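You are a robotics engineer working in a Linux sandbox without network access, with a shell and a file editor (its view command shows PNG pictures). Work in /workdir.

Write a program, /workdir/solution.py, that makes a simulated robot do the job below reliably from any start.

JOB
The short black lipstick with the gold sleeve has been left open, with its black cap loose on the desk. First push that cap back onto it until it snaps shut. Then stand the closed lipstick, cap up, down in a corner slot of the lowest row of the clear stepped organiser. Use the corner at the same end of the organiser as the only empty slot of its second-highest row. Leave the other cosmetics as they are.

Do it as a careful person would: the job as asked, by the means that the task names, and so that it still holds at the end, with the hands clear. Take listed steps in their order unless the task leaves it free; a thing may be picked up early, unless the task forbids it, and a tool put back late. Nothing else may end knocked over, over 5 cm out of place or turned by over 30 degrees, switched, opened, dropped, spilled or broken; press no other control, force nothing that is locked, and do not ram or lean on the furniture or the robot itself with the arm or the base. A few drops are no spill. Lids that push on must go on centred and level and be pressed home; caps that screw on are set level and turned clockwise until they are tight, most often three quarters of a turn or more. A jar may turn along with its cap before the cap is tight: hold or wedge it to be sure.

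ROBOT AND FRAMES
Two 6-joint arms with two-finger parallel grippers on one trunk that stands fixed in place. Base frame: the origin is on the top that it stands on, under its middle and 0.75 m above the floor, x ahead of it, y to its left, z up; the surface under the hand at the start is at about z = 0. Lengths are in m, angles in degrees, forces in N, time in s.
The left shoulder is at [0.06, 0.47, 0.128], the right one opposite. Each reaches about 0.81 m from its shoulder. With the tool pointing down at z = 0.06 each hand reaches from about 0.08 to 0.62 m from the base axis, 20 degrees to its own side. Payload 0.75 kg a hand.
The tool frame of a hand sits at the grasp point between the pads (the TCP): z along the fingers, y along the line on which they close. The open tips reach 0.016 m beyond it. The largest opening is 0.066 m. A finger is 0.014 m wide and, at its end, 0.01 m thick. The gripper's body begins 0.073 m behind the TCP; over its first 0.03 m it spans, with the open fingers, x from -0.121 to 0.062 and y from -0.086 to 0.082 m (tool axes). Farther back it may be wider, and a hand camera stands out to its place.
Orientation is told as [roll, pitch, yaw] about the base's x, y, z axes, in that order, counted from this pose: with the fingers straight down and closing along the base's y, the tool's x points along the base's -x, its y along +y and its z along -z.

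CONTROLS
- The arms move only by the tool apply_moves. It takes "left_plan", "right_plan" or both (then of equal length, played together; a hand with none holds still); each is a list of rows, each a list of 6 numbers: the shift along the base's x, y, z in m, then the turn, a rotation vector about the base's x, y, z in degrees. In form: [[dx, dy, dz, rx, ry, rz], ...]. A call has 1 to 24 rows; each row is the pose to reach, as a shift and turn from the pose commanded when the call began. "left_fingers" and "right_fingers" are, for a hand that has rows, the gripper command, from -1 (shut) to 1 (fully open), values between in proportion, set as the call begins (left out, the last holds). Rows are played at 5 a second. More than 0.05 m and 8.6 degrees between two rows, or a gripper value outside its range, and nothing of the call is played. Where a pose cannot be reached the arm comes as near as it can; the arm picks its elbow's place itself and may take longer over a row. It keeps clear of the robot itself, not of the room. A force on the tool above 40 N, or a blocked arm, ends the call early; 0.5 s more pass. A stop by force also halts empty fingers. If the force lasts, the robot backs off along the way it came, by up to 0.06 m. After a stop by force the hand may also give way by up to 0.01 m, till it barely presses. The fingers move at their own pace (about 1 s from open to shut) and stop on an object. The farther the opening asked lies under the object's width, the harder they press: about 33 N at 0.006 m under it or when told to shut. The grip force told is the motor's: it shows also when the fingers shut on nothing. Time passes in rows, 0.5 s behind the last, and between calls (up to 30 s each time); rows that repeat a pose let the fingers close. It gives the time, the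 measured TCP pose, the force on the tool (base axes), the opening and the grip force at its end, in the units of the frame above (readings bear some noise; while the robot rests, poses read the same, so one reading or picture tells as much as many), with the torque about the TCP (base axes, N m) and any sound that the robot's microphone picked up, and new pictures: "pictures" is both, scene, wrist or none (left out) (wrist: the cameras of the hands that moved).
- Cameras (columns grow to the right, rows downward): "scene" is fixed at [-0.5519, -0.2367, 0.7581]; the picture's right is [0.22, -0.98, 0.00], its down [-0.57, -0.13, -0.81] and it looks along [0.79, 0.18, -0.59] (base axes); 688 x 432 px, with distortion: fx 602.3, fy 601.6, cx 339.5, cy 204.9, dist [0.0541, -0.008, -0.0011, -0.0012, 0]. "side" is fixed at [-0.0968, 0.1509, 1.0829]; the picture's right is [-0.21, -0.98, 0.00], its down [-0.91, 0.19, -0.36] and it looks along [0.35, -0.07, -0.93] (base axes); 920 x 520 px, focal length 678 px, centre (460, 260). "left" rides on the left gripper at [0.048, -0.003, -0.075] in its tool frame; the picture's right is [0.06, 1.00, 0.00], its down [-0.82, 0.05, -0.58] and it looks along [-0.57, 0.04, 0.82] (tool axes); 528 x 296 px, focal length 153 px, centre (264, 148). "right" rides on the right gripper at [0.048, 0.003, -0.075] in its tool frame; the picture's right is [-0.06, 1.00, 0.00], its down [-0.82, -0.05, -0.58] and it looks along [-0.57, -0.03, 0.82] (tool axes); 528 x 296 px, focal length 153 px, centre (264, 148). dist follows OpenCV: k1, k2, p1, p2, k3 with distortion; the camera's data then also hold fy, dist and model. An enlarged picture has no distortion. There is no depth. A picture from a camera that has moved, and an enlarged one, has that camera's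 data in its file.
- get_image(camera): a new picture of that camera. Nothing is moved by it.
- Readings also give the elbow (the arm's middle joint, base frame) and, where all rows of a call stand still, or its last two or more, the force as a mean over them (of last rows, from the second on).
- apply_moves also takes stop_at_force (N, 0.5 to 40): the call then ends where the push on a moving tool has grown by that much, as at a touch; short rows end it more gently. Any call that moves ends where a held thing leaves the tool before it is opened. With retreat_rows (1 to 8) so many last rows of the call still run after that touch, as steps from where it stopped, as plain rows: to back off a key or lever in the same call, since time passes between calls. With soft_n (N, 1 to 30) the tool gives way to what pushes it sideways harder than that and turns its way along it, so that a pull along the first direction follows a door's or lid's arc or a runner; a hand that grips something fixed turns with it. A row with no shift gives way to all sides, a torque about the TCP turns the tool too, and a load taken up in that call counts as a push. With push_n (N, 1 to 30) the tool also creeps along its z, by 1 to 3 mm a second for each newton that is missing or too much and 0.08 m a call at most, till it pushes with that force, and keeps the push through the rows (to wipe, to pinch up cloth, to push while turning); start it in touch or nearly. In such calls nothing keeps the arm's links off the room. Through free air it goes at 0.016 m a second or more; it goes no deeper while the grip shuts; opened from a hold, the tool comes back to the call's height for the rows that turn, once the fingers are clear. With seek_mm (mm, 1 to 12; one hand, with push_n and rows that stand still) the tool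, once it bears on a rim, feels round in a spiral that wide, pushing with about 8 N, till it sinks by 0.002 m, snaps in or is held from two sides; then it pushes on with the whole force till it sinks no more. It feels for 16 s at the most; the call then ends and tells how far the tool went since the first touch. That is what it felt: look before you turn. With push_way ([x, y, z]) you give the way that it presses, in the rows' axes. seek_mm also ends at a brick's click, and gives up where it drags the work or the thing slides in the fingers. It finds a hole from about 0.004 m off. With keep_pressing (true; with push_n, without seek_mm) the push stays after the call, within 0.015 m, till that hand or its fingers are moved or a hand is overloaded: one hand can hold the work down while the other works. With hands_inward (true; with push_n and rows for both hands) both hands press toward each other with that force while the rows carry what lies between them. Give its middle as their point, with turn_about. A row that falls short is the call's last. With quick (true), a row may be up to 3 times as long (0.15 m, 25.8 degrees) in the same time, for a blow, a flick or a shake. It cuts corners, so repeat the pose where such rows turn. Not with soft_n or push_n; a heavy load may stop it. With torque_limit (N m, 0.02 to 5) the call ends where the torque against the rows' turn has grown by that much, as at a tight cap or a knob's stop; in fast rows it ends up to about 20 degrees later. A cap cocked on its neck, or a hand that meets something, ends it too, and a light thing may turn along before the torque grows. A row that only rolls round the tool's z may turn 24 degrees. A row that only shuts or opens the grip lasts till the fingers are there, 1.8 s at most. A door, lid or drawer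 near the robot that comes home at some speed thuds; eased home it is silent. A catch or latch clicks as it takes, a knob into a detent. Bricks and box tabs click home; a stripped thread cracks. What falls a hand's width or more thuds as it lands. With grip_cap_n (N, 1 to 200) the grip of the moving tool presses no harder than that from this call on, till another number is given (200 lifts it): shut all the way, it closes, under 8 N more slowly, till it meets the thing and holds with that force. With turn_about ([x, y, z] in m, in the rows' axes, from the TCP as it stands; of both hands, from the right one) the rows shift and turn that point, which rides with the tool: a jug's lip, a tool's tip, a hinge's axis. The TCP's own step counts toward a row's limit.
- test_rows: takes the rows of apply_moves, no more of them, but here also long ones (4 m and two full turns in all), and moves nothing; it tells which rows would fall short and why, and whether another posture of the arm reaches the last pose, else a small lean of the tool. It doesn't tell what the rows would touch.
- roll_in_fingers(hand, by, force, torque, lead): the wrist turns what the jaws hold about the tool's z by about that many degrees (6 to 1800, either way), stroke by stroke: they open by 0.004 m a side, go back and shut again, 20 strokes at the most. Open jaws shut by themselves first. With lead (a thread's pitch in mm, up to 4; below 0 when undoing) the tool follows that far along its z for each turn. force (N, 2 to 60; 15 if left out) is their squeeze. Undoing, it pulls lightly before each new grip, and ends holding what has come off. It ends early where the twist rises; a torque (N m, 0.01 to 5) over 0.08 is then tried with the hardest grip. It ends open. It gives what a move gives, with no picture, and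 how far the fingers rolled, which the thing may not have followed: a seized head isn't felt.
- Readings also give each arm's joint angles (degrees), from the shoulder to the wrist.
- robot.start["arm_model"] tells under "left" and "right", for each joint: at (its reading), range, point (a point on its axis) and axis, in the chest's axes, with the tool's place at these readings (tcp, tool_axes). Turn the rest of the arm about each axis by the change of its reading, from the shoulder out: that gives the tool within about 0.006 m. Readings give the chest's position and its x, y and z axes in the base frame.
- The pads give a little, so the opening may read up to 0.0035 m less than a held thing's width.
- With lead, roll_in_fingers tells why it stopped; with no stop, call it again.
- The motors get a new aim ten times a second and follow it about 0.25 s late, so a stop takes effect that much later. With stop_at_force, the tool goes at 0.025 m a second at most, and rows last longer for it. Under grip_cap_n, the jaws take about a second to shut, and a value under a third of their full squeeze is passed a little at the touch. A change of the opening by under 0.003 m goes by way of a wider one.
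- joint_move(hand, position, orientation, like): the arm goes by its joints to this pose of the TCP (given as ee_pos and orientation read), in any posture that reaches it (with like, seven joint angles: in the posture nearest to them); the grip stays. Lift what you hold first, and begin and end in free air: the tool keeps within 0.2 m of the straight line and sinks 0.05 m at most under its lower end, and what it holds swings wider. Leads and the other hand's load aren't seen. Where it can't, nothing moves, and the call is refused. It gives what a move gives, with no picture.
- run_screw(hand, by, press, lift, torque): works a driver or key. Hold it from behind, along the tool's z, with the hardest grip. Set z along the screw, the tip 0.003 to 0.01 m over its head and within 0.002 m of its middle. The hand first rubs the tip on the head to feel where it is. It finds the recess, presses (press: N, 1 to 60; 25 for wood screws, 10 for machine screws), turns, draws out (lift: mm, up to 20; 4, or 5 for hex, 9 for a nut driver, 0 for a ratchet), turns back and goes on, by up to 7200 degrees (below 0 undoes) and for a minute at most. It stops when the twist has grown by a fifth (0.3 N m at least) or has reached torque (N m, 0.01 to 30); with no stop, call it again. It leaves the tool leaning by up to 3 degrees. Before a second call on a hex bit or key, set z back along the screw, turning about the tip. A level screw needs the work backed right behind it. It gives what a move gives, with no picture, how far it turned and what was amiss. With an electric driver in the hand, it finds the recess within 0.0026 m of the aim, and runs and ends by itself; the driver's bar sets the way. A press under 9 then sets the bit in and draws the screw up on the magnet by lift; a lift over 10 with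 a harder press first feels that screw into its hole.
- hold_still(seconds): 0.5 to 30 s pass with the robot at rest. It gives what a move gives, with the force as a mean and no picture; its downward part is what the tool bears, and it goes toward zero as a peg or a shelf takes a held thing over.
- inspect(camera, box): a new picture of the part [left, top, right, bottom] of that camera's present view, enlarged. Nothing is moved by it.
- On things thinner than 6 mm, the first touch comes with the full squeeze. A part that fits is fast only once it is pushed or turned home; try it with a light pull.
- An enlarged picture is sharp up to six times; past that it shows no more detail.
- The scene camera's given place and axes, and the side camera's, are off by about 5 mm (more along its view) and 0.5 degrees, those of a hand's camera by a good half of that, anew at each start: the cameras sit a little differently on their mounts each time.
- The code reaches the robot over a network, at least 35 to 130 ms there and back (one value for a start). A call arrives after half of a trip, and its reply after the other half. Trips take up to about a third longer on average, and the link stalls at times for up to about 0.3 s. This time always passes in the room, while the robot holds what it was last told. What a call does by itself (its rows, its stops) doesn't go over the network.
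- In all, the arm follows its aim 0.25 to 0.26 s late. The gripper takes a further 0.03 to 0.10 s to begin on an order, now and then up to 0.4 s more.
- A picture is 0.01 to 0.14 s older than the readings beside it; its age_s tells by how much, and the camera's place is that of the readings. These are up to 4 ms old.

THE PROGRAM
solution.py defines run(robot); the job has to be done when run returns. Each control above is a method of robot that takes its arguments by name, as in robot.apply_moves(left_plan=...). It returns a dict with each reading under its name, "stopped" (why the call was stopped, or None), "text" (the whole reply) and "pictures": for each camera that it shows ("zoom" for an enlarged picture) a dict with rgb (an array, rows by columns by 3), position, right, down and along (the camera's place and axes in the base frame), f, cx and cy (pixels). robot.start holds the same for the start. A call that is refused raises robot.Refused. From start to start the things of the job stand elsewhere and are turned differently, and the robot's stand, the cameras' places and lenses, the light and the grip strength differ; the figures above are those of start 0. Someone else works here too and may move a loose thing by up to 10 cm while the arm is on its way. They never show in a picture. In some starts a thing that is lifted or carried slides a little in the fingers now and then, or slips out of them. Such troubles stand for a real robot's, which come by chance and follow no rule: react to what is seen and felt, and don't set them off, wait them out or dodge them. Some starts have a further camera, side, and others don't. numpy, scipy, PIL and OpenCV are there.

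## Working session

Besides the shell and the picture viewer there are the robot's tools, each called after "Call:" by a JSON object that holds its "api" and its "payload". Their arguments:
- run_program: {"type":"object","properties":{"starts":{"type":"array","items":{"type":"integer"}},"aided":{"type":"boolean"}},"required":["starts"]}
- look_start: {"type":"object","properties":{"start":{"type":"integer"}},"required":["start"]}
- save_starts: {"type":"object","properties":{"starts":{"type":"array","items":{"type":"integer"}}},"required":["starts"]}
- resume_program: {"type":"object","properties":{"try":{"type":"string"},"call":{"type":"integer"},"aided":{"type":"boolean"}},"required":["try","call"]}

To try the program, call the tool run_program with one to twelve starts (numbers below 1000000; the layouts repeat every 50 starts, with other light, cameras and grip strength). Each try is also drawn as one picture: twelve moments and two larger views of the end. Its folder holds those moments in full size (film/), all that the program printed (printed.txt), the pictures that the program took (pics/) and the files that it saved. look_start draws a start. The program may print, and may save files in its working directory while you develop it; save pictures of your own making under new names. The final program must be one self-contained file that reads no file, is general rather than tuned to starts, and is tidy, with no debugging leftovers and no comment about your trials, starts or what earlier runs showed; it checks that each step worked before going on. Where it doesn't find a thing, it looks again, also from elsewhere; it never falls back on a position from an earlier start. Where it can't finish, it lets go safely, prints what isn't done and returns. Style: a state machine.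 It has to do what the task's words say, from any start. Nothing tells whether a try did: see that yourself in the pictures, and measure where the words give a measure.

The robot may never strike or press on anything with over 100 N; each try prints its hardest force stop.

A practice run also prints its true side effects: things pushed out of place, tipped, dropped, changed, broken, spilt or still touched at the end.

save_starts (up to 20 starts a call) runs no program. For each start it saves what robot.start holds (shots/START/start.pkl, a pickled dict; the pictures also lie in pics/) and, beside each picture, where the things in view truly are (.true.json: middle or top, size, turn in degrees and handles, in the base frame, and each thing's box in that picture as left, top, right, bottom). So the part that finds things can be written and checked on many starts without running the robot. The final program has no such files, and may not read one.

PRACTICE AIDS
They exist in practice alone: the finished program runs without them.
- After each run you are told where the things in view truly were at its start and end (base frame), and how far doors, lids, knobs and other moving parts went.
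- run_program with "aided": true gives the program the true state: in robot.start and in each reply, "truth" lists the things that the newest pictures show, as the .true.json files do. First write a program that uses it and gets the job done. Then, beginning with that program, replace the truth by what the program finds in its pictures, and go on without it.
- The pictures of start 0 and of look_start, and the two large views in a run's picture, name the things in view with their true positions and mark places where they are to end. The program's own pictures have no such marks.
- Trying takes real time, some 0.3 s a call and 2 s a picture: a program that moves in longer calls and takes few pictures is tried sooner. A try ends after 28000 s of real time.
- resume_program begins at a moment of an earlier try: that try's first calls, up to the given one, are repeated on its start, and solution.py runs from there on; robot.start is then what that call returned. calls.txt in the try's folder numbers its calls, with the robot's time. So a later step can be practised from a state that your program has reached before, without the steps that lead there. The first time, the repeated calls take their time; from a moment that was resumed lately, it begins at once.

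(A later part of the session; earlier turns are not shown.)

```bash
cd /workdir && ls && wc -l p[0-9]_*.py && cat p0_head.py p1_geo.py p2_round.py
```

```text
arm1.py
dev.py
fr.py
keep
kin.py
lib.py
mk.sh
mont.py
o0.txt
o1.py
o1.txt
old
p0_head.py
p1_geo.py
p2_round.py
p3_org.py
p4_arm.py
p5_hand.py
p6_job.py
pics
plot.py
runs
shots
sl.py
sm.py
solution.py
start0
summ.py
t.png
t1.py
t2.py
t3.py
t4.py
t5.py
tile.py
v1.py
x_map.py
   33 p0_head.py
  183 p1_geo.py
   98 p2_round.py
  133 p3_org.py
  189 p4_arm.py
  149 p5_hand.py
  334 p6_job.py
 1119 total
"""Caps the open black lipstick and stands it in the organiser, with the right arm."""
from contextlib import suppress
from functools import cache, partial
from itertools import product
from typing import NamedTuple

import cv2
import numpy as np
from scipy.ndimage import gaussian_filter1d
from scipy.spatial.transform import Rotation

MM = 0.001
UP = np.array([0.0, 0.0, 1.0])

# The lipstick and its cap.
BODY_RADIUS = 9.7 * MM
BASE_HEIGHT = 28 * MM
OPEN_HEIGHT = 50 * MM
CAP_HEIGHT = 41 * MM
CLOSED_HEIGHT = BASE_HEIGHT + CAP_HEIGHT

# The organiser: the rims of its slots form one sloping grid.
ROWS, COLUMNS = 4, 6
ROW_PITCH = 25.55 * MM
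COLUMN_PITCH = 25.85 * MM
FRONT_RIM = 17 * MM
ROW_RISE = 13.3 * MM
SLOT_FLOOR = 3 * MM


class Setback(Exception):
    """A step did not turn out as it should."""


# ---------------------------------------------------------------- geometry

def norm(v):
    return np.linalg.norm(v, axis=-1)


def unit(v):
    return v / np.maximum(norm(v), 1e-12)[..., None]


def dot(a, b):
    return (a * b).sum(-1)


def across(v, axis=UP):
    """The part of v that is square to the axis."""
    return v - dot(v, axis)[..., None] * axis


def rotation(vector):
    return Rotation.from_rotvec(vector).as_matrix()


def turn_between(start, end):
    return Rotation.from_matrix(end @ start.T).as_rotvec()


def angle_between(a, b):
    return np.degrees(np.arctan2(norm(np.cross(a, b)), a @ b))


def aligning(a, b):
    """The least rotation that takes direction a to direction b."""
    return rotation(unit(np.cross(a, b)) * np.radians(angle_between(a, b)))


def tool_axes(yaw, lean=0.0, roll=0.0):
    """Tool orientation; a positive lean brings the wrist over to the camera's side."""
    turned = Rotation.from_euler("xyz", [roll, -lean, yaw], degrees=True)
    return turned.as_matrix() @ np.diag([-1.0, 1.0, -1.0])


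class Pose(NamedTuple):
    """A place and axes (as columns). A thing's place is the middle of its foot, its axis is z."""
    p: np.ndarray
    R: np.ndarray = np.eye(3)

    @property
    def axis(self):
        return self.R[:, 2]

    @property
    def heading(self):
        """Degrees from straight ahead to the x axis."""
        return np.degrees(np.arctan2(self.R[1, 0], self.R[0, 0]))

    def at(self, height):
        return self.p + height * self.axis

    def shifted(self, by):
        return Pose(self.p + by, self.R)

    def local(self, points):
        return (points - self.p) @ self.R

    def world(self, points):
        return self.p + points @ self.R.T

    def into(self, frame):
        return Pose(frame.local(self.p), frame.R.T @ self.R)

    def out_of(self, frame):
        return Pose(frame.world(self.p), frame.R @ self.R)

    def hides(self, points, eye, radius, low, high):
        """Which points a cylinder on this axis covers, seen from the eye."""
        start, way = points - self.p, eye - points
        flat_start, flat_way = across(start, self.axis), across(way, self.axis)
        a, b = dot(flat_way, flat_way) + 1e-15, dot(flat_start, flat_way)
        root = np.sqrt(np.maximum(b * b - a * (dot(flat_start, flat_start) - radius ** 2), 0))
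        ends = [(h - start @ self.axis) / (way @ self.axis + 1e-12) for h in (low, high)]
        enters = np.maximum(np.maximum((-b - root) / a, np.minimum(*ends)), 0.002)
        return enters < np.minimum((-b + root) / a, np.maximum(*ends))


# ---------------------------------------------------------------- pictures

class View:
    """A picture with its camera."""

    def __init__(self, picture):
        rgb = np.asarray(picture["rgb"], np.float32)
        self.grey = rgb.mean(2)
        self.gold = rgb[..., 0] - rgb[..., 2]
        self.size = np.array(rgb.shape[1::-1])
        self.eye = np.array(picture["position"], float)
        self.axes = Rotation.from_matrix(
            [picture["right"], picture["down"], picture["along"]]).as_matrix()
        self.focal = np.array([picture["f"], picture.get("fy") or picture["f"]], float)
        self.centre = np.array([picture["cx"], picture["cy"]]) - 0.5
        self.distortion = picture.get("dist")

    def project(self, points):
        local = (points - self.eye) @ self.axes.T
        flat = local[..., :2] / np.maximum(local[..., 2:], 1e-3)
        if self.distortion is not None:
            k1, k2, p1, p2, k3 = self.distortion
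            r2 = np.minimum(dot(flat, flat), 4.0)[..., None]
            gain = 1 + r2 * (k1 + r2 * (k2 + r2 * k3)) + 2 * (flat @ [p2, p1])[..., None]
            flat = flat * gain + r2 * np.array([p2, p1])
        return flat * self.focal + self.centre

    def shows(self, pixels, margin=3):
        return ((pixels > margin) & (pixels < self.size - 1 - margin)).all(-1)

    def pixel_size(self, point):
        return max((point - self.eye) @ self.axes[2], 0.01) / self.focal[0]


def sample(image, pixels):
    """The image's values at the pixels, interpolated."""
    flat = pixels.reshape(-1, 2).astype(np.float32)
    rows = np.resize(flat, (len(flat) // 4096 + 1, 4096, 2))
    values = cv2.remap(image, rows, None, cv2.INTER_LINEAR, borderMode=cv2.BORDER_REPLICATE)
    return values.ravel()[:len(flat)].reshape(pixels.shape[:-1])


def enlarge(robot, name, camera, points, margin):
    """An enlarged picture of the points, with so many metres to spare around them."""
    pixels = camera.project(np.array(points))
    spare = margin / camera.pixel_size(np.mean(points, 0))
    share = np.clip(((np.ptp(pixels, axis=0) + 2 * spare) / camera.size).max(), 1 / 6, 1)
    size = np.floor(share * camera.size)
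    corner = np.clip(np.round((pixels.min(0) + pixels.max(0) - size) / 2), 0, camera.size - size)
    box = [int(edge) for edge in (*corner, *(corner + size))]
    return View(robot.inspect(camera=name, box=box)["pictures"]["zoom"])


def edge_offsets(view, model, points, tangents, normals, reach):
    """Per point: pixels to the model's nearest edge, pixels per metre that way, and a weight."""
    pixels = view.project(points)
    along = unit(view.project(points + 1e-4 * tangents) - pixels)
    out = along[:, ::-1] * [1, -1]
    scale = dot(view.project(points + 1e-4 * normals) - pixels, out) / 1e-4
    out *= np.sign(scale)[:, None]
    steps = np.arange(-reach - 8, reach + 8.01, 0.5)
    grid = (pixels[:, None, None] + steps[:, None, None] * out[:, None, None]
            + np.array([[-1.5], [0], [1.5]]) * along[:, None, None])
    strength = model.strength(view, grid, view.pixel_size(points.mean(0)))
    peaks = (strength >= np.roll(strength, 1, 1)) & (strength >= np.roll(strength, -1, 1))
    merit = peaks * strength * np.exp(-0.5 * (steps / reach) ** 2)
    rows, best = np.arange(len(points)), np.where(np.abs(steps) > reach, -1e9, merit).argmax(1)
    before, top, after = (strength[rows, best + k] for k in (-1, 0, 1))
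    fine = 0.5 * (before - after) / np.minimum(before - 2 * top + after, -1e-6)
    weight = np.minimum(top, 1) * (peaks[rows, best] & (top > 0.17) & view.shows(pixels))
    return steps[best] + 0.5 * np.clip(fine, -1, 1), np.abs(scale), weight


def fit(view, model, guess, hidden=None, slack=2 * MM, tilt=10.0):
    """Fits the model's edges to the picture's. Gives its pose and the share of edges that agree.

    slack is how far off the guess may be in the picture, tilt how stiffly its axes are held.
    """
    pose = guess
    prior = np.diag([1e4] * 3 + [np.radians(tilt) ** -2] * 3)
    for reach in [*np.geomspace(max(slack / view.pixel_size(guess.p), 2.0), 2.0, 5), 2.0]:
        points, tangents, normals, seen = model.outline(pose, view.eye)
        offsets, scale, weight = edge_offsets(view, model, points, tangents, normals, reach)
        seen = seen & view.shows(view.project(points))
        if hidden:
            seen &= ~hidden(points, view.eye)
        jacobian = np.c_[normals, np.cross(points - pose.p, normals)] * scale[:, None]
        pull = prior @ np.r_[guess.p - pose.p, turn_between(pose.R, guess.R)]
        step = np.zeros(6)
        for _ in range(6):
            trust = weight * seen / (1 + ((offsets - jacobian @ step) / (0.2 * reach)) ** 2)
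            step = np.linalg.solve(jacobian.T @ (jacobian * trust[:, None]) + prior,
                                   jacobian.T @ (trust * offsets) + pull)
        pose = Pose(pose.p + step[:3], rotation(step[3:]) @ pose.R)
    agree = seen & (weight > 0) & (np.abs(offsets - jacobian @ step) < 1.2)
    return pose, agree.sum() / max(seen.sum(), 0.3 * len(seen))


# ---------------------------------------------------------------- the cap and the lipstick

DARK, BRIGHT, GOLD = (1, 0), (-1, 0), (0, -1)  # how grey and gold change outward over an edge


class Round:
    """The visible edges of a round thing, seen from beyond its top.

    Each edge is (part, radius, height or span of heights, rounding, contrast), in mm. The part
    is the near or the far arc of a circle, or the two sides of a cylinder. The core is a
    narrower cylinder on the same axis that hides some of the edges.
    """

    def __init__(self, name, height, grip, edges, core=None):
        self.name, self.height, self.grip, self.core = name, height, grip, core
        rows = []
        for part, radius, span, rounding, contrast in edges:
            heights = np.resize(np.linspace(np.min(span), np.max(span), 16), 32)
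            for t, z in zip(np.linspace(0, 1, 32), heights):
                share, turn = {"near": (1.9 * t - 0.95, 0),
                               "far": (1 - 2 * t, 2 * np.pi * t),
                               "side": (np.sign(t - 0.5), 0)}[part]
                rows.append((part == "side", share, turn,
                             radius * MM, z * MM, rounding * MM, *contrast))
        self.table = np.array(rows)

    def outline(self, pose, eye, pick=slice(None)):
        """Edge points, tangents, outward normals and visibility; pose.p may hold many places."""
        side, share, turn, radius, height, rounding = self.table[pick, :6].T[..., None]
        foot, axis = pose.p[..., None, :], pose.axis
        toward = across(eye - foot, axis)
        bearing = share * np.arccos(np.minimum(radius / norm(toward)[..., None], 1)) + turn
        outward = np.cos(bearing) * unit(toward) + np.sin(bearing) * np.cross(axis, unit(toward))
        points = foot + radius * outward + height * axis
        tangents = np.where(side > 0, axis, np.cross(axis, outward))
        normals = unit(np.cross(tangents, points - eye))
        normals *= np.sign(dot(normals, outward))[..., None]
        points = points + rounding * normals
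        seen = np.ones(points.shape[:-1], bool)
        if self.core:
            covered = Pose(foot, pose.R).hides(points, eye, *self.core)
            seen = ~(covered & (radius[:, 0] > self.core[0]))
        return points, tangents, normals, seen

    def strength(self, view, grid, pixel_size):
        """How strong an edge of the right contrast each line of samples crosses."""
        profile = sum(self.table[:, [6 + k]] * sample(image, grid).mean(2)
                      for k, image in enumerate((view.grey, view.gold)))
        return gaussian_filter1d(profile, 1.4, axis=1, order=1) / 6

    def likeness(self, view, poses, gap, hidden):
        """How well the picture shows the thing at each place, by the contrast over its outline."""
        pick = slice(2, None, 4)
        points, _, normals, seen = self.outline(poses, view.eye, pick)
        inner, outer = view.project(points - gap * normals), view.project(points + gap * normals)
        blur = max(0.3 * gap / view.pixel_size(poses.p.mean(0)), 0.4)
        grey = cv2.GaussianBlur(np.log(view.grey + 12), (0, 0), blur) / 0.6
        gold = cv2.GaussianBlur(view.gold / (view.grey + 12), (0, 0), blur) / 0.25
        step = sum(self.table[pick, 6 + k] * (sample(image, outer) - sample(image, inner))
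                   for k, image in enumerate((grey, gold)))
        if hidden:
            seen &= ~hidden(points, view.eye)
        return dot(np.clip(step, -1, 1), seen & view.shows(outer)) / np.maximum(seen.sum(-1), 12)

    def search(self, view, guess, radius, hidden=None, count=1):
        """The likeliest poses within the radius of a guess, moved over the desk; best first."""
        gap = max(2.2 * MM, 1.3 * view.pixel_size(guess.p))
        steps = np.arange(-radius, radius, 0.6 * gap)
        feet = guess.p + np.stack(np.meshgrid(steps, steps, [0.0]), -1).reshape(-1, 3)
        toward = unit(across(view.eye - feet, guess.axis))
        body, aside = feet + 10 * MM * guess.axis + 7 * MM * toward, np.cross(guess.axis, toward)
        pixels = view.project(body + np.array([0, -15 * MM, 15 * MM])[:, None, None] * aside)
        middle, left, right = sample(view.grey, pixels) + 12
        feet = feet[(middle < 0.65 * np.maximum(left, right)) & view.shows(pixels[0])]
        if not len(feet):
            return []
        scores = self.likeness(view, Pose(feet, guess.R), gap, hidden)
        found = []
        while len(found) < count and scores.max() > 0.55:
            distance = norm(feet - feet[scores.argmax()])
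            weights = (distance < 2 * gap) * np.maximum(scores - scores.max() + 0.08, 0)
            found.append(Pose(weights @ feet / weights.sum(), guess.R))
            scores[distance < 2 * BODY_RADIUS] = 0
        return found


CAP = Round("cap", CAP_HEIGHT, 33 * MM,
            [("near", 9.4, 0.3, 0.3, DARK), ("side", 9.7, (2, 39), 0, DARK),
             ("far", 8.45, 39.7, 1.25, DARK)])
OPEN = Round("open lipstick", OPEN_HEIGHT, 26 * MM,
             [("near", 8.3, 1.7, 1.4, DARK), ("side", 9.7, (3, 27), 0, DARK),
              ("far", 8.9, 27.1, 0.8, DARK), ("near", 7.65, 28, 0, BRIGHT),
              ("side", 7.45, (33, 49), 0, GOLD), ("far", 7.2, 49.5, 0.4, GOLD)],
             core=(8.2 * MM, BASE_HEIGHT, OPEN_HEIGHT))
CLOSED = Round("closed lipstick", CLOSED_HEIGHT, BASE_HEIGHT + CAP.grip,
               [("near", 8.3, 1.7, 1.4, DARK), ("side", 9.7, (3, 27), 0, DARK),
                ("side", 9.7, (30, 67), 0, DARK), ("far", 8.45, 67.7, 1.25, DARK)])
```

```bash
cd /workdir && cat p3_org.py p4_arm.py
```

```text
# ---------------------------------------------------------------- the organiser

def rim_points(rows, columns):
    """Points on the plane of the rims, in the organiser's frame, by row and column lines.

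    That frame lies on the desk under the middle of the front rim, with x toward the back.
    """
    rows, columns = (grid.ravel() for grid in np.meshgrid(rows, columns))
    return np.c_[rows * ROW_PITCH, (columns - COLUMNS / 2) * COLUMN_PITCH, FRONT_RIM + rows * ROW_RISE]


def between_lines(first, last):
    """Places along a line of slots that keep off the crossings."""
    return (np.arange(first, last)[:, None] + np.linspace(0.18, 0.82, 5)).ravel()


class Rims:
    """Stretches of the organiser's rims, which show as thin bright lines."""

    def __init__(self, lengthwise, rising):
        self.points = np.vstack([lengthwise, rising])
        self.tangents = np.repeat([[0, 1, 0], unit(np.array([ROW_PITCH, 0, ROW_RISE]))],
                                  [len(lengthwise), len(rising)], axis=0)

    def outline(self, pose, eye):
        points, tangents = pose.world(self.points), self.tangents @ pose.R.T
        return points, tangents, unit(np.cross(tangents, points - eye)), np.ones(len(points), bool)

    def strength(self, view, grid, pixel_size):
        """How much brighter each sample is than both of its sides."""
        width = np.clip(2 * MM / pixel_size, 1.5, 7.0)
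        profile = gaussian_filter1d(np.log(sample(view.grey, grid).mean(2) + 12), 0.7 * width, axis=1)
        sides = [np.roll(profile, way * int(round(2 * width)), 1) for way in (-1, 1)]
        return (profile - np.mean(sides, 0)) * (profile > np.maximum(*sides)) / 0.12

    def showing(self, view, pose):
        """For each point, how clearly the picture has a line there."""
        reach = max(0.8 * MM / view.pixel_size(pose.p), 1.0)
        return edge_offsets(view, self, *self.outline(pose, view.eye)[:3], reach)[2]


LOW_RIMS = Rims(rim_points(range(3), between_lines(0, COLUMNS)),
                rim_points(between_lines(0, 2), range(COLUMNS + 1)))
ALL_RIMS = Rims(rim_points(range(ROWS + 1), between_lines(0, COLUMNS)),
                rim_points(between_lines(0, ROWS), range(COLUMNS + 1)))
NO_RIMS = (Rims(rim_points([-1], between_lines(0, COLUMNS)),
                rim_points(between_lines(-1, 0), range(COLUMNS + 1))),
           Rims(rim_points(range(3), between_lines(-1, 0)), rim_points(between_lines(0, 2), [-1])),
           Rims(rim_points(range(3), between_lines(COLUMNS, COLUMNS + 1)),
                rim_points(between_lines(0, 2), [COLUMNS + 1])))


def line_map(layer, degrees):
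    """Where a map of the desk has a thin bright line that runs in the given direction."""
    way = np.array([np.sin(np.radians(degrees)), np.cos(np.radians(degrees))])
    stroke, flanks = np.zeros((7, 7), np.float32), np.zeros((7, 7), np.uint8)
    cv2.line(stroke, *np.round(3 + np.outer([-3, 3], way)).astype(int).tolist(), 1.0)
    flanks[tuple(np.round(3 + np.outer([-2.4, 2.4], way * [1, -1])).astype(int).T)] = 1
    along = cv2.filter2D(layer, -1, stroke / stroke.sum())
    lift = np.clip((along - cv2.dilate(along, flanks, borderType=cv2.BORDER_REFLECT)) / 0.05, 0, 1)
    return cv2.blur(cv2.dilate(lift, np.ones((2, 2))), (2, 2), anchor=(0, 0))


def grid_candidates(view, centre, radius, yaws, heights, count=8, cell=1.6 * MM):
    """Poses on the desk that put the most of the lower rims on bright lines; best first."""
    rims = Rims(rim_points(range(3), np.arange(0.5, COLUMNS)),
                rim_points([0.25, 0.75, 1.25, 1.75], range(COLUMNS + 1)))
    size, border = 2 * int(radius / cell) + 1, int(norm(rims.points).max() / cell) + 2
    steps = (np.arange(size + 2 * border) - size // 2 - border) * cell
    desk = centre + np.stack(np.broadcast_arrays(steps[:, None], steps, 0.0), -1)
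    smooth = cv2.GaussianBlur(np.log(view.grey + 12), (0, 0), 0.4 * cell / view.pixel_size(centre))

    @cache
    def layer(z):
        return sample(smooth, view.project(desk + z * UP))

    @cache
    def lines(z, degrees):
        return line_map(layer(z), degrees)

    found = []
    for height, yaw in product(heights, yaws):
        axes = rotation(np.radians(yaw) * UP)
        points, tangents, _, _ = rims.outline(Pose(centre + height * UP, axes), view.eye)
        rays = points - view.eye
        seen_as = tangents - rays * tangents[:, 2:] / rays[:, 2:]
        directions = np.round(np.degrees(np.arctan2(seen_as[:, 1], seen_as[:, 0])) / 15) % 12 * 15
        corners = np.round((points - centre) / cell).astype(int) + border
        score = sum(lines(z, degrees)[i:i + size, j:j + size]
                    for (i, j, _), z, degrees in zip(corners, points[:, 2], directions)) / len(points)
        peaks = (score == cv2.dilate(score, np.ones((9, 9)))) & (score > max(0.7 * score.max(), 0.3))
        found += [(score[i, j], Pose(desk[i + border, j + border] + height * UP, axes))
                  for i, j in np.argwhere(peaks)]
    chosen = []
    for _, pose in sorted(found, key=lambda entry: -entry[0]):
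        if len(chosen) < count and all(norm(pose.p - other.p) > 12 * MM for other in chosen):
            chosen.append(pose)
    return chosen


def find_organiser(view, centre, radius, yaws, heights=(0.0,), tilt=0.1, hidden=None, in_view=0.9):
    """The organiser's pose: where its grid fits and goes no farther than it should. Or None."""
    best, least = None, 0.5
    for guess in grid_candidates(view, centre, radius, yaws, heights):
        pose, share = fit(view, LOW_RIMS, guess, hidden, slack=3 * MM, tilt=tilt)
        merit = share - 0.5 * max(rims.showing(view, pose).mean() for rims in NO_RIMS)
        if merit > least and view.shows(view.project(pose.world(LOW_RIMS.points))).mean() > in_view:
            best, least = pose, merit
    return best


def looks_empty(view, organiser, row, column):
    """How much shows of the part of a slot's rim that a thing standing in it would hide."""
    along = np.linspace(0.12, 0.88, 14)
    rims = Rims(rim_points([row, row + 1], column + along),
                rim_points(row + along, [column, column + 1]))
    points = organiser.world(rims.points)
    slot = Pose(organiser.world(rim_points(row + 0.5, column + 0.5)[0]), organiser.R)
    behind = slot.hides(points, view.eye, 5 * MM, -0.01, 0.05)
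    behind &= (points - slot.p) @ across(view.eye - slot.p) < 0
    return rims.showing(view, organiser)[behind].sum() / max(behind.sum(), 3)



def corner_column(view, organiser):
    """The end column on the side of the second-highest row's empty slot; None if unclear."""
    organiser, _ = fit(view, ALL_RIMS, organiser, slack=1 * MM, tilt=3)
    empty = [looks_empty(view, organiser, ROWS - 2, column) for column in range(COLUMNS)]
    first, last = max(empty[:COLUMNS // 2]), max(empty[COLUMNS // 2:])
    if max(first, last) > 0.6 and abs(first - last) > 0.35:
        return 0 if first > last else COLUMNS - 1
    return None

# ---------------------------------------------------------------- the arms

class Arm:
    """One arm. Its commands lead each joint by the sag and the friction that it has shown."""

    FRICTION = np.radians([0.12, 0.9, 0.33, 0.08, 0.17, 0.1])
    SAG = np.radians([0.0, -0.85, -0.25, 0.0, 0.0, 0.0])
    WIDEST = 66 * MM

    def __init__(self, robot, side):
        self.robot, self.side = robot, side
        model, chest = robot.start["arm_model"][side], np.array(robot.start["chest position"])
        self.real = [i for i, axis in enumerate(model["axis"]) if any(axis)]
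        self.joint_axes = unit(np.array(model["axis"])[self.real])
        self.joint_points = np.array(model["point"])[self.real] + chest
        self.model_joints = np.radians(model["at"])[self.real]
        self.model_tool = Pose(np.array(model["tcp"]) + chest,
                               Rotation.from_matrix(np.transpose(model["tool_axes"])).as_matrix())
        self.friction, self.sag = self.FRICTION.copy(), self.SAG.copy()
        self.heard = ""
        self.read(robot.start)
        self.commanded = self.pose
        self.camera = View(robot.start["pictures"][side])
        self.mount = Pose((self.camera.eye - self.pose.p) @ self.pose.R,
                          self.camera.axes @ self.pose.R)

    def read(self, reply):
        roll, pitch, yaw = reply[self.side + "_orientation"]
        self.pose = Pose(np.array(reply[self.side + "_ee_pos"]), tool_axes(yaw, -pitch, roll))
        self.joints = self.refine(self.pose, np.radians(reply[self.side + "_joint angles"])[self.real])
        self.width = reply[self.side + "_gripper_width"]
        self.heard += reply.get("heard") or ""

    # Kinematics.

    def chain(self, joints):
        """The tool's pose and its Jacobian."""
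        turned, moved, lines = np.eye(3), np.zeros(3), []
        for axis, point, angle in zip(self.joint_axes, self.joint_points, joints - self.model_joints):
            lines.append((turned @ axis, turned @ point + moved))
            turn = rotation(axis * angle)
            moved, turned = moved + turned @ (point - turn @ point), turned @ turn
        tool = Pose(turned @ self.model_tool.p + moved, turned @ self.model_tool.R)
        return tool, np.array([np.r_[np.cross(a, tool.p - p), a] for a, p in lines]).T

    def refine(self, pose, joints):
        for _ in range(40):
            tool, jacobian = self.chain(joints)
            error = np.r_[pose.p - tool.p, turn_between(tool.R, pose.R)]
            step = np.linalg.solve(jacobian.T @ jacobian + 1e-8 * np.eye(6), jacobian.T @ error)
            joints = joints + step * min(1.0, 0.3 / max(np.abs(step).max(), 1e-9))
            if np.abs(step).max() < 1e-6:
                break
        return joints

    def bearing(self, point):
        """Degrees from straight ahead to the point, about this arm's waist."""
        x, y, _ = point - self.joint_points[0]
        return np.degrees(np.arctan2(y, x))

    def solve(self, pose):
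        """Joint angles for the pose, with the elbow up and the wrist not flipped."""
        waist, yaw = self.bearing(pose.p), np.degrees(np.arctan2(-pose.R[0, 1], pose.R[1, 1]))
        joints = self.refine(pose, np.radians([waist, 0, 90, 0, 90, waist - yaw]))
        return (joints + np.pi) % (2 * np.pi) - np.pi

    def route(self, start, goal, step):
        """Joint angles that take the tool along a straight line, easing in and out."""
        first, last = self.chain(start)[0], self.solve(goal)
        stages = [self.chain(joints)[0].R for joints in np.linspace(start, last, 5)]
        turn = 4 * max(norm(turn_between(a, b)) for a, b in zip(stages, stages[1:]))
        count = max(norm(goal.p - first.p) / step, np.degrees(max(turn, np.abs(last - start).max())) / 6)
        path = []
        for t in np.linspace(0, 1, int(1.5 * count) + 2)[1:]:
            t = t * t * (3 - 2 * t)
            joints = start + t * (last - start)
            path.append(self.refine(Pose(first.p + t * (goal.p - first.p), self.chain(joints)[0].R), joints))

    def rows(self, poses):
        """The poses as shifts and turns from the commanded one; the turns may pass half a turn."""
        rows, last = [], np.zeros(3)
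        for p, R in poses:
            turn = turn_between(self.commanded.R, R)
            last = min(turn, turn - 2 * np.pi * unit(turn), key=lambda option: norm(option - last))
            rows.append(np.r_[p - self.commanded.p, np.degrees(last)].tolist())
        return rows

    def can_reach(self, poses, margin):
        """Whether the arm can go to the first pose and through the others, with room to all sides."""
        way = self.route(self.joints, poses[0], 0.05)
        way = [self.chain(joints)[0] for joints in way[len(way) // 6::len(way) // 6 + 1]]
        sides = margin * np.array([[1, 0, 0], [0, 1, 0], [-1, 0, 0], [0, -1, 0]])
        way += [pose.shifted(side) for pose in poses for side in sides]
        try:
            reply = self.robot.test_rows(**{self.side + "_plan": self.rows(way)})
        except self.robot.Refused:
            return False
        return "every row is in reach" in reply["text"]

    # Motion.

    def play(self, poses, **options):
        for first in range(0, len(poses), 24):
            batch = poses[first:first + 24]
            reply = self.robot.apply_moves(**{self.side + "_plan": self.rows(batch)}, **options)
            self.read(reply)
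            if reply["stopped"] or "out of reach" in reply["text"]:
                self.commanded = self.pose
                raise Setback(f"the arm stopped short: {reply['stopped'] or 'out of reach'}")
            self.commanded = batch[-1]

    def move(self, goal, step=0.025, free=True, **options):
        """Moves straight to the pose. Only a move through free air teaches sag and friction."""
        start = self.joints
        path = self.route(start, goal, step)
        change = np.diff(np.vstack([start, path]), axis=0)
        way = np.sign(change) * (np.abs(change).sum(0) > np.radians(0.08))
        aims = list(path + self.sag + self.friction * way)
        aims += [aims[-1]] * 2 + [path[-1] + self.sag]
        self.play([self.chain(joints)[0] for joints in aims], **options)
        if not free:
            return
        short = np.clip(path[-1] - self.joints, -0.02, 0.02)
        if np.abs(path[-1] - start).max() > np.radians(5):
            self.sag += 0.6 * short
        else:
            self.sag += 0.35 * short
            self.friction = np.clip(self.friction + 0.2 * short * way[-1],
                                    0.6 * self.FRICTION, 1.5 * self.FRICTION)

    def travel(self, goal, height, **options):
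        """Goes up, over and down to the pose, with the TCP no lower than the height on the way."""
        if self.pose.p[2] < height - 0.02:
            self.move(self.pose.shifted((height - self.pose.p[2]) * UP), step=0.015)
        if goal.p[2] < height - 0.02:
            self.move(goal.shifted((height - goal.p[2]) * UP))
        self.move(goal, **options)

    def nudge(self, point, by, **options):
        """Shifts a point that rides with the tool, leaving the wrist joints as they are."""
        jacobian = self.chain(self.joints)[1]
        motion = jacobian[:3] + np.cross(jacobian[3:].T, point - self.pose.p).T
        joints = self.joints + np.r_[np.linalg.solve(motion[:, :3], by), 0, 0, 0]
        self.move(self.chain(joints)[0], step=4 * MM, **options)

    def settle(self, goal, within=1 * MM):
        for _ in range(4):
            if norm(goal.p - self.pose.p) < within:
                break
            self.nudge(self.pose.p, goal.p - self.pose.p)

    def push(self, way, force, rows):
        """Goes on that way until it presses with the force."""
        self.play([self.commanded] * rows, push_n=force, push_way=way.tolist())
        self.commanded = self.pose

    def reset_command(self):
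        """In free air, after a push or a stop: gives the robot a known pose to count rows from."""
        aim = self.chain(self.joints + self.sag)[0]
        angles = Rotation.from_matrix(aim.R @ tool_axes(0)).as_euler("xyz", degrees=True)
        with suppress(self.robot.Refused):
            self.read(self.robot.joint_move(hand=self.side, position=aim.p.tolist(),
                                            orientation=angles.tolist()))
            self.commanded = aim

    def opened(self, width):
        """The option of a move that sets the fingers to this width."""
        return {self.side + "_fingers": 2 * width / self.WIDEST - 1}

    def fingers(self, width):
        self.play([self.commanded] * 6, **self.opened(width))

    # The hand's camera.

    def look(self):
        return View(self.robot.get_image(camera=self.side)["pictures"][self.side])

    def zoom(self, points, margin):
        self.camera.eye = self.pose.p + self.pose.R @ self.mount.p
        self.camera.axes = self.mount.R @ self.pose.R.T
        return enlarge(self.robot, self.side, self.camera, points, margin)

    def pose_in(self, view):
        """The tool's pose when the hand's camera took the picture."""
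        axes = view.axes.T @ self.mount.R
        return Pose(view.eye - axes @ self.mount.p, axes)
```

```bash
cd /workdir && cat p5_hand.py
```

```text
LEAN = 15.0           # of the tool against the axis of the thing that it grips
OPENING = 40 * MM
TRAVEL_HEIGHT = 0.125  # of the TCP on its way over the desk
IN_SIGHT = np.array([35, 0, 105]) * MM  # in the tool's frame: seen well, past a held cap too


def grip_pose(thing, height, yaw, lean=LEAN):
    return Pose(thing.at(height), aligning(UP, thing.axis) @ tool_axes(yaw, lean))


def look_pose(point, axes):
    return Pose(point - axes @ IN_SIGHT, axes)


def usual_hold(model):
    """How a thing sits in the tool's frame when it is gripped as planned."""
    return Pose(np.zeros(3)).into(grip_pose(Pose(np.zeros(3)), model.grip, 0))


def holding(held, foot, yaw, up=UP, tilt=0.0):
    """The tool's pose that has a held thing's foot there and its top tilted toward the camera."""
    axes = tool_axes(yaw, LEAN + tilt)
    axis = rotation(np.radians(tilt) * unit(np.cross(up, axes[:, 0]))) @ up
    axes = aligning(axes @ held.axis, axis) @ axes
    return Pose(foot - axes @ held.p, axes)


class Hand(Arm):
    """The working arm. load is the model of what it holds, held that thing's pose in the tool."""

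    load = held = None

    @property
    def thing(self):
        return self.held.out_of(self.pose)

    @property
    def holds_well(self):
        """Whether the thing sits so that it can be worked with."""
        lean = np.degrees(np.arctan2(-self.held.axis[0], -self.held.axis[2]))
        return 7 < lean < 30 and abs(self.held.p @ self.held.axis + self.load.grip) < 10 * MM

    def yaws(self, place, widest=180):
        """Yaws for working at a place; first those that face sideways, where the arm is finest."""
        offs = sorted(range(-widest, widest + 1, 15), key=abs)
        return [self.bearing(place) - 90 - off for off in offs]

    # Seeing.

    def cover(self, view):
        """Tells which points the held thing hides in the picture."""
        if self.load is None:
            return None
        thing, top = self.held.out_of(self.pose_in(view)), self.load.height
        return lambda points, eye: thing.hides(points, eye, BODY_RADIUS + 0.5 * MM, -0.5 * MM, top)

    def spot(self, model, guess, radius):
        """A thing's pose, from a close look within the radius of the guess."""
        view = self.zoom([guess.p, guess.at(model.height)], radius + 12 * MM)
        cover = self.cover(view)
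        fits = [fit(view, model, place, cover, slack=3 * MM)
                for place in model.search(view, guess, radius, cover, count=3)]
        pose, share = max(fits, key=lambda entry: entry[1], default=(None, 0))
        if share < 0.7:
            raise Setback(f"the {model.name} is not where it was")
        return pose

    def fit_held(self, view, model, held, **options):
        tool = self.pose_in(view)

        def behind_fingers(points, eye):
            local = tool.local(points)
            return (local[..., 2] < 18.5 * MM) & (np.abs(local[..., 1]) > 6.5 * MM)

        pose, share = fit(view, model, held.out_of(tool), behind_fingers, **options)
        return pose.into(tool), share

    def measure_load(self):
        """Finds how the thing sits in the fingers, where it may have slid or swung."""
        if self.width < 10 * MM:
            name, self.load = self.load.name, None
            raise Setback(f"the {name} is not in the fingers")
        view = self.zoom([self.thing.at(-8 * MM), self.thing.at(self.load.height)], 13 * MM)
        best = 0
        for swing, slide in product((0, -12, 12, -24, 24), (0, 5, -5, 10)):
            turn = rotation([0, np.radians(swing), 0])
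            guess = Pose(turn @ self.held.at(-slide * MM), turn @ self.held.R)
            held, share = self.fit_held(view, self.load, guess, slack=3 * MM, tilt=5)
            if share > best + 0.05:
                found, best = held, share
            if best > 0.9:
                break
        if best < 0.6:
            raise Setback(f"the {self.load.name} cannot be made out in the fingers")
        self.held = found

    def follow_load(self, view):
        """Checks in a picture that the thing still sits as it did."""
        held, share = self.fit_held(view, self.load, self.held, slack=1.5 * MM, tilt=0.3)
        if share < 0.5 or norm(held.p - self.held.p) > 1.2 * MM or self.width < 10 * MM:
            self.measure_load()
        else:
            self.held = Pose(held.p, self.held.R)

    # Handling.

    def way_down(self, model, thing, yaw, lean):
        low = grip_pose(thing, model.grip, yaw, lean)
        return [look_pose(thing.at(model.height / 2), low.R), low.shifted(30 * MM * UP), low]

    def choose_grip(self, model, thing, neighbour):
        """Yaw and lean for a grip that is in reach and keeps the fingers off the neighbour."""
        gap = neighbour.p - thing.p if neighbour else UP
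        for margin, lean, yaw in product((20 * MM, 8 * MM, 0), (LEAN, 25, 35), self.yaws(thing.p)):
            clear = norm(gap) > 60 * MM or abs(unit(gap) @ tool_axes(yaw)[:, 1]) < 0.6
            if clear and self.can_reach(self.way_down(model, thing, yaw, lean), margin):
                return yaw, lean
        raise Setback(f"the {model.name} is out of reach")

    def grip(self, model, thing, neighbour=None):
        """Grips a standing thing from above."""
        for _ in range(3):
            yaw, lean = self.choose_grip(model, thing, neighbour)
            self.travel(self.way_down(model, thing, yaw, lean)[0], TRAVEL_HEIGHT, **self.opened(OPENING))
            thing = self.spot(model, thing, 45 * MM)
            if self.can_reach(self.way_down(model, thing, yaw, lean), 6 * MM):
                break
        for height, within in ((model.height + 25 * MM, 3 * MM), (model.grip, 1 * MM)):
            self.move(grip_pose(thing, height, yaw, lean), step=0.012)
            self.settle(grip_pose(thing, height, yaw, lean), within)
            thing = self.spot(model, thing, 8 * MM)
        held = thing.into(self.pose)
        self.fingers(0)
        self.load = model
        self.held = Pose(held.p * [1, 0, 1], aligning(UP, unit(held.axis * [1, 0, 1])))
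        if abs(self.width - 2 * BODY_RADIUS) > 4 * MM:
            self.release()
            raise Setback(f"the fingers missed the {model.name}")

    def release(self):
        self.load = None
        self.fingers(OPENING)

    def rise(self, by):
        """Draws straight up, away from whatever it touches."""
        self.move(self.pose.shifted(by * UP), step=0.008, free=False)
        self.reset_command()
```

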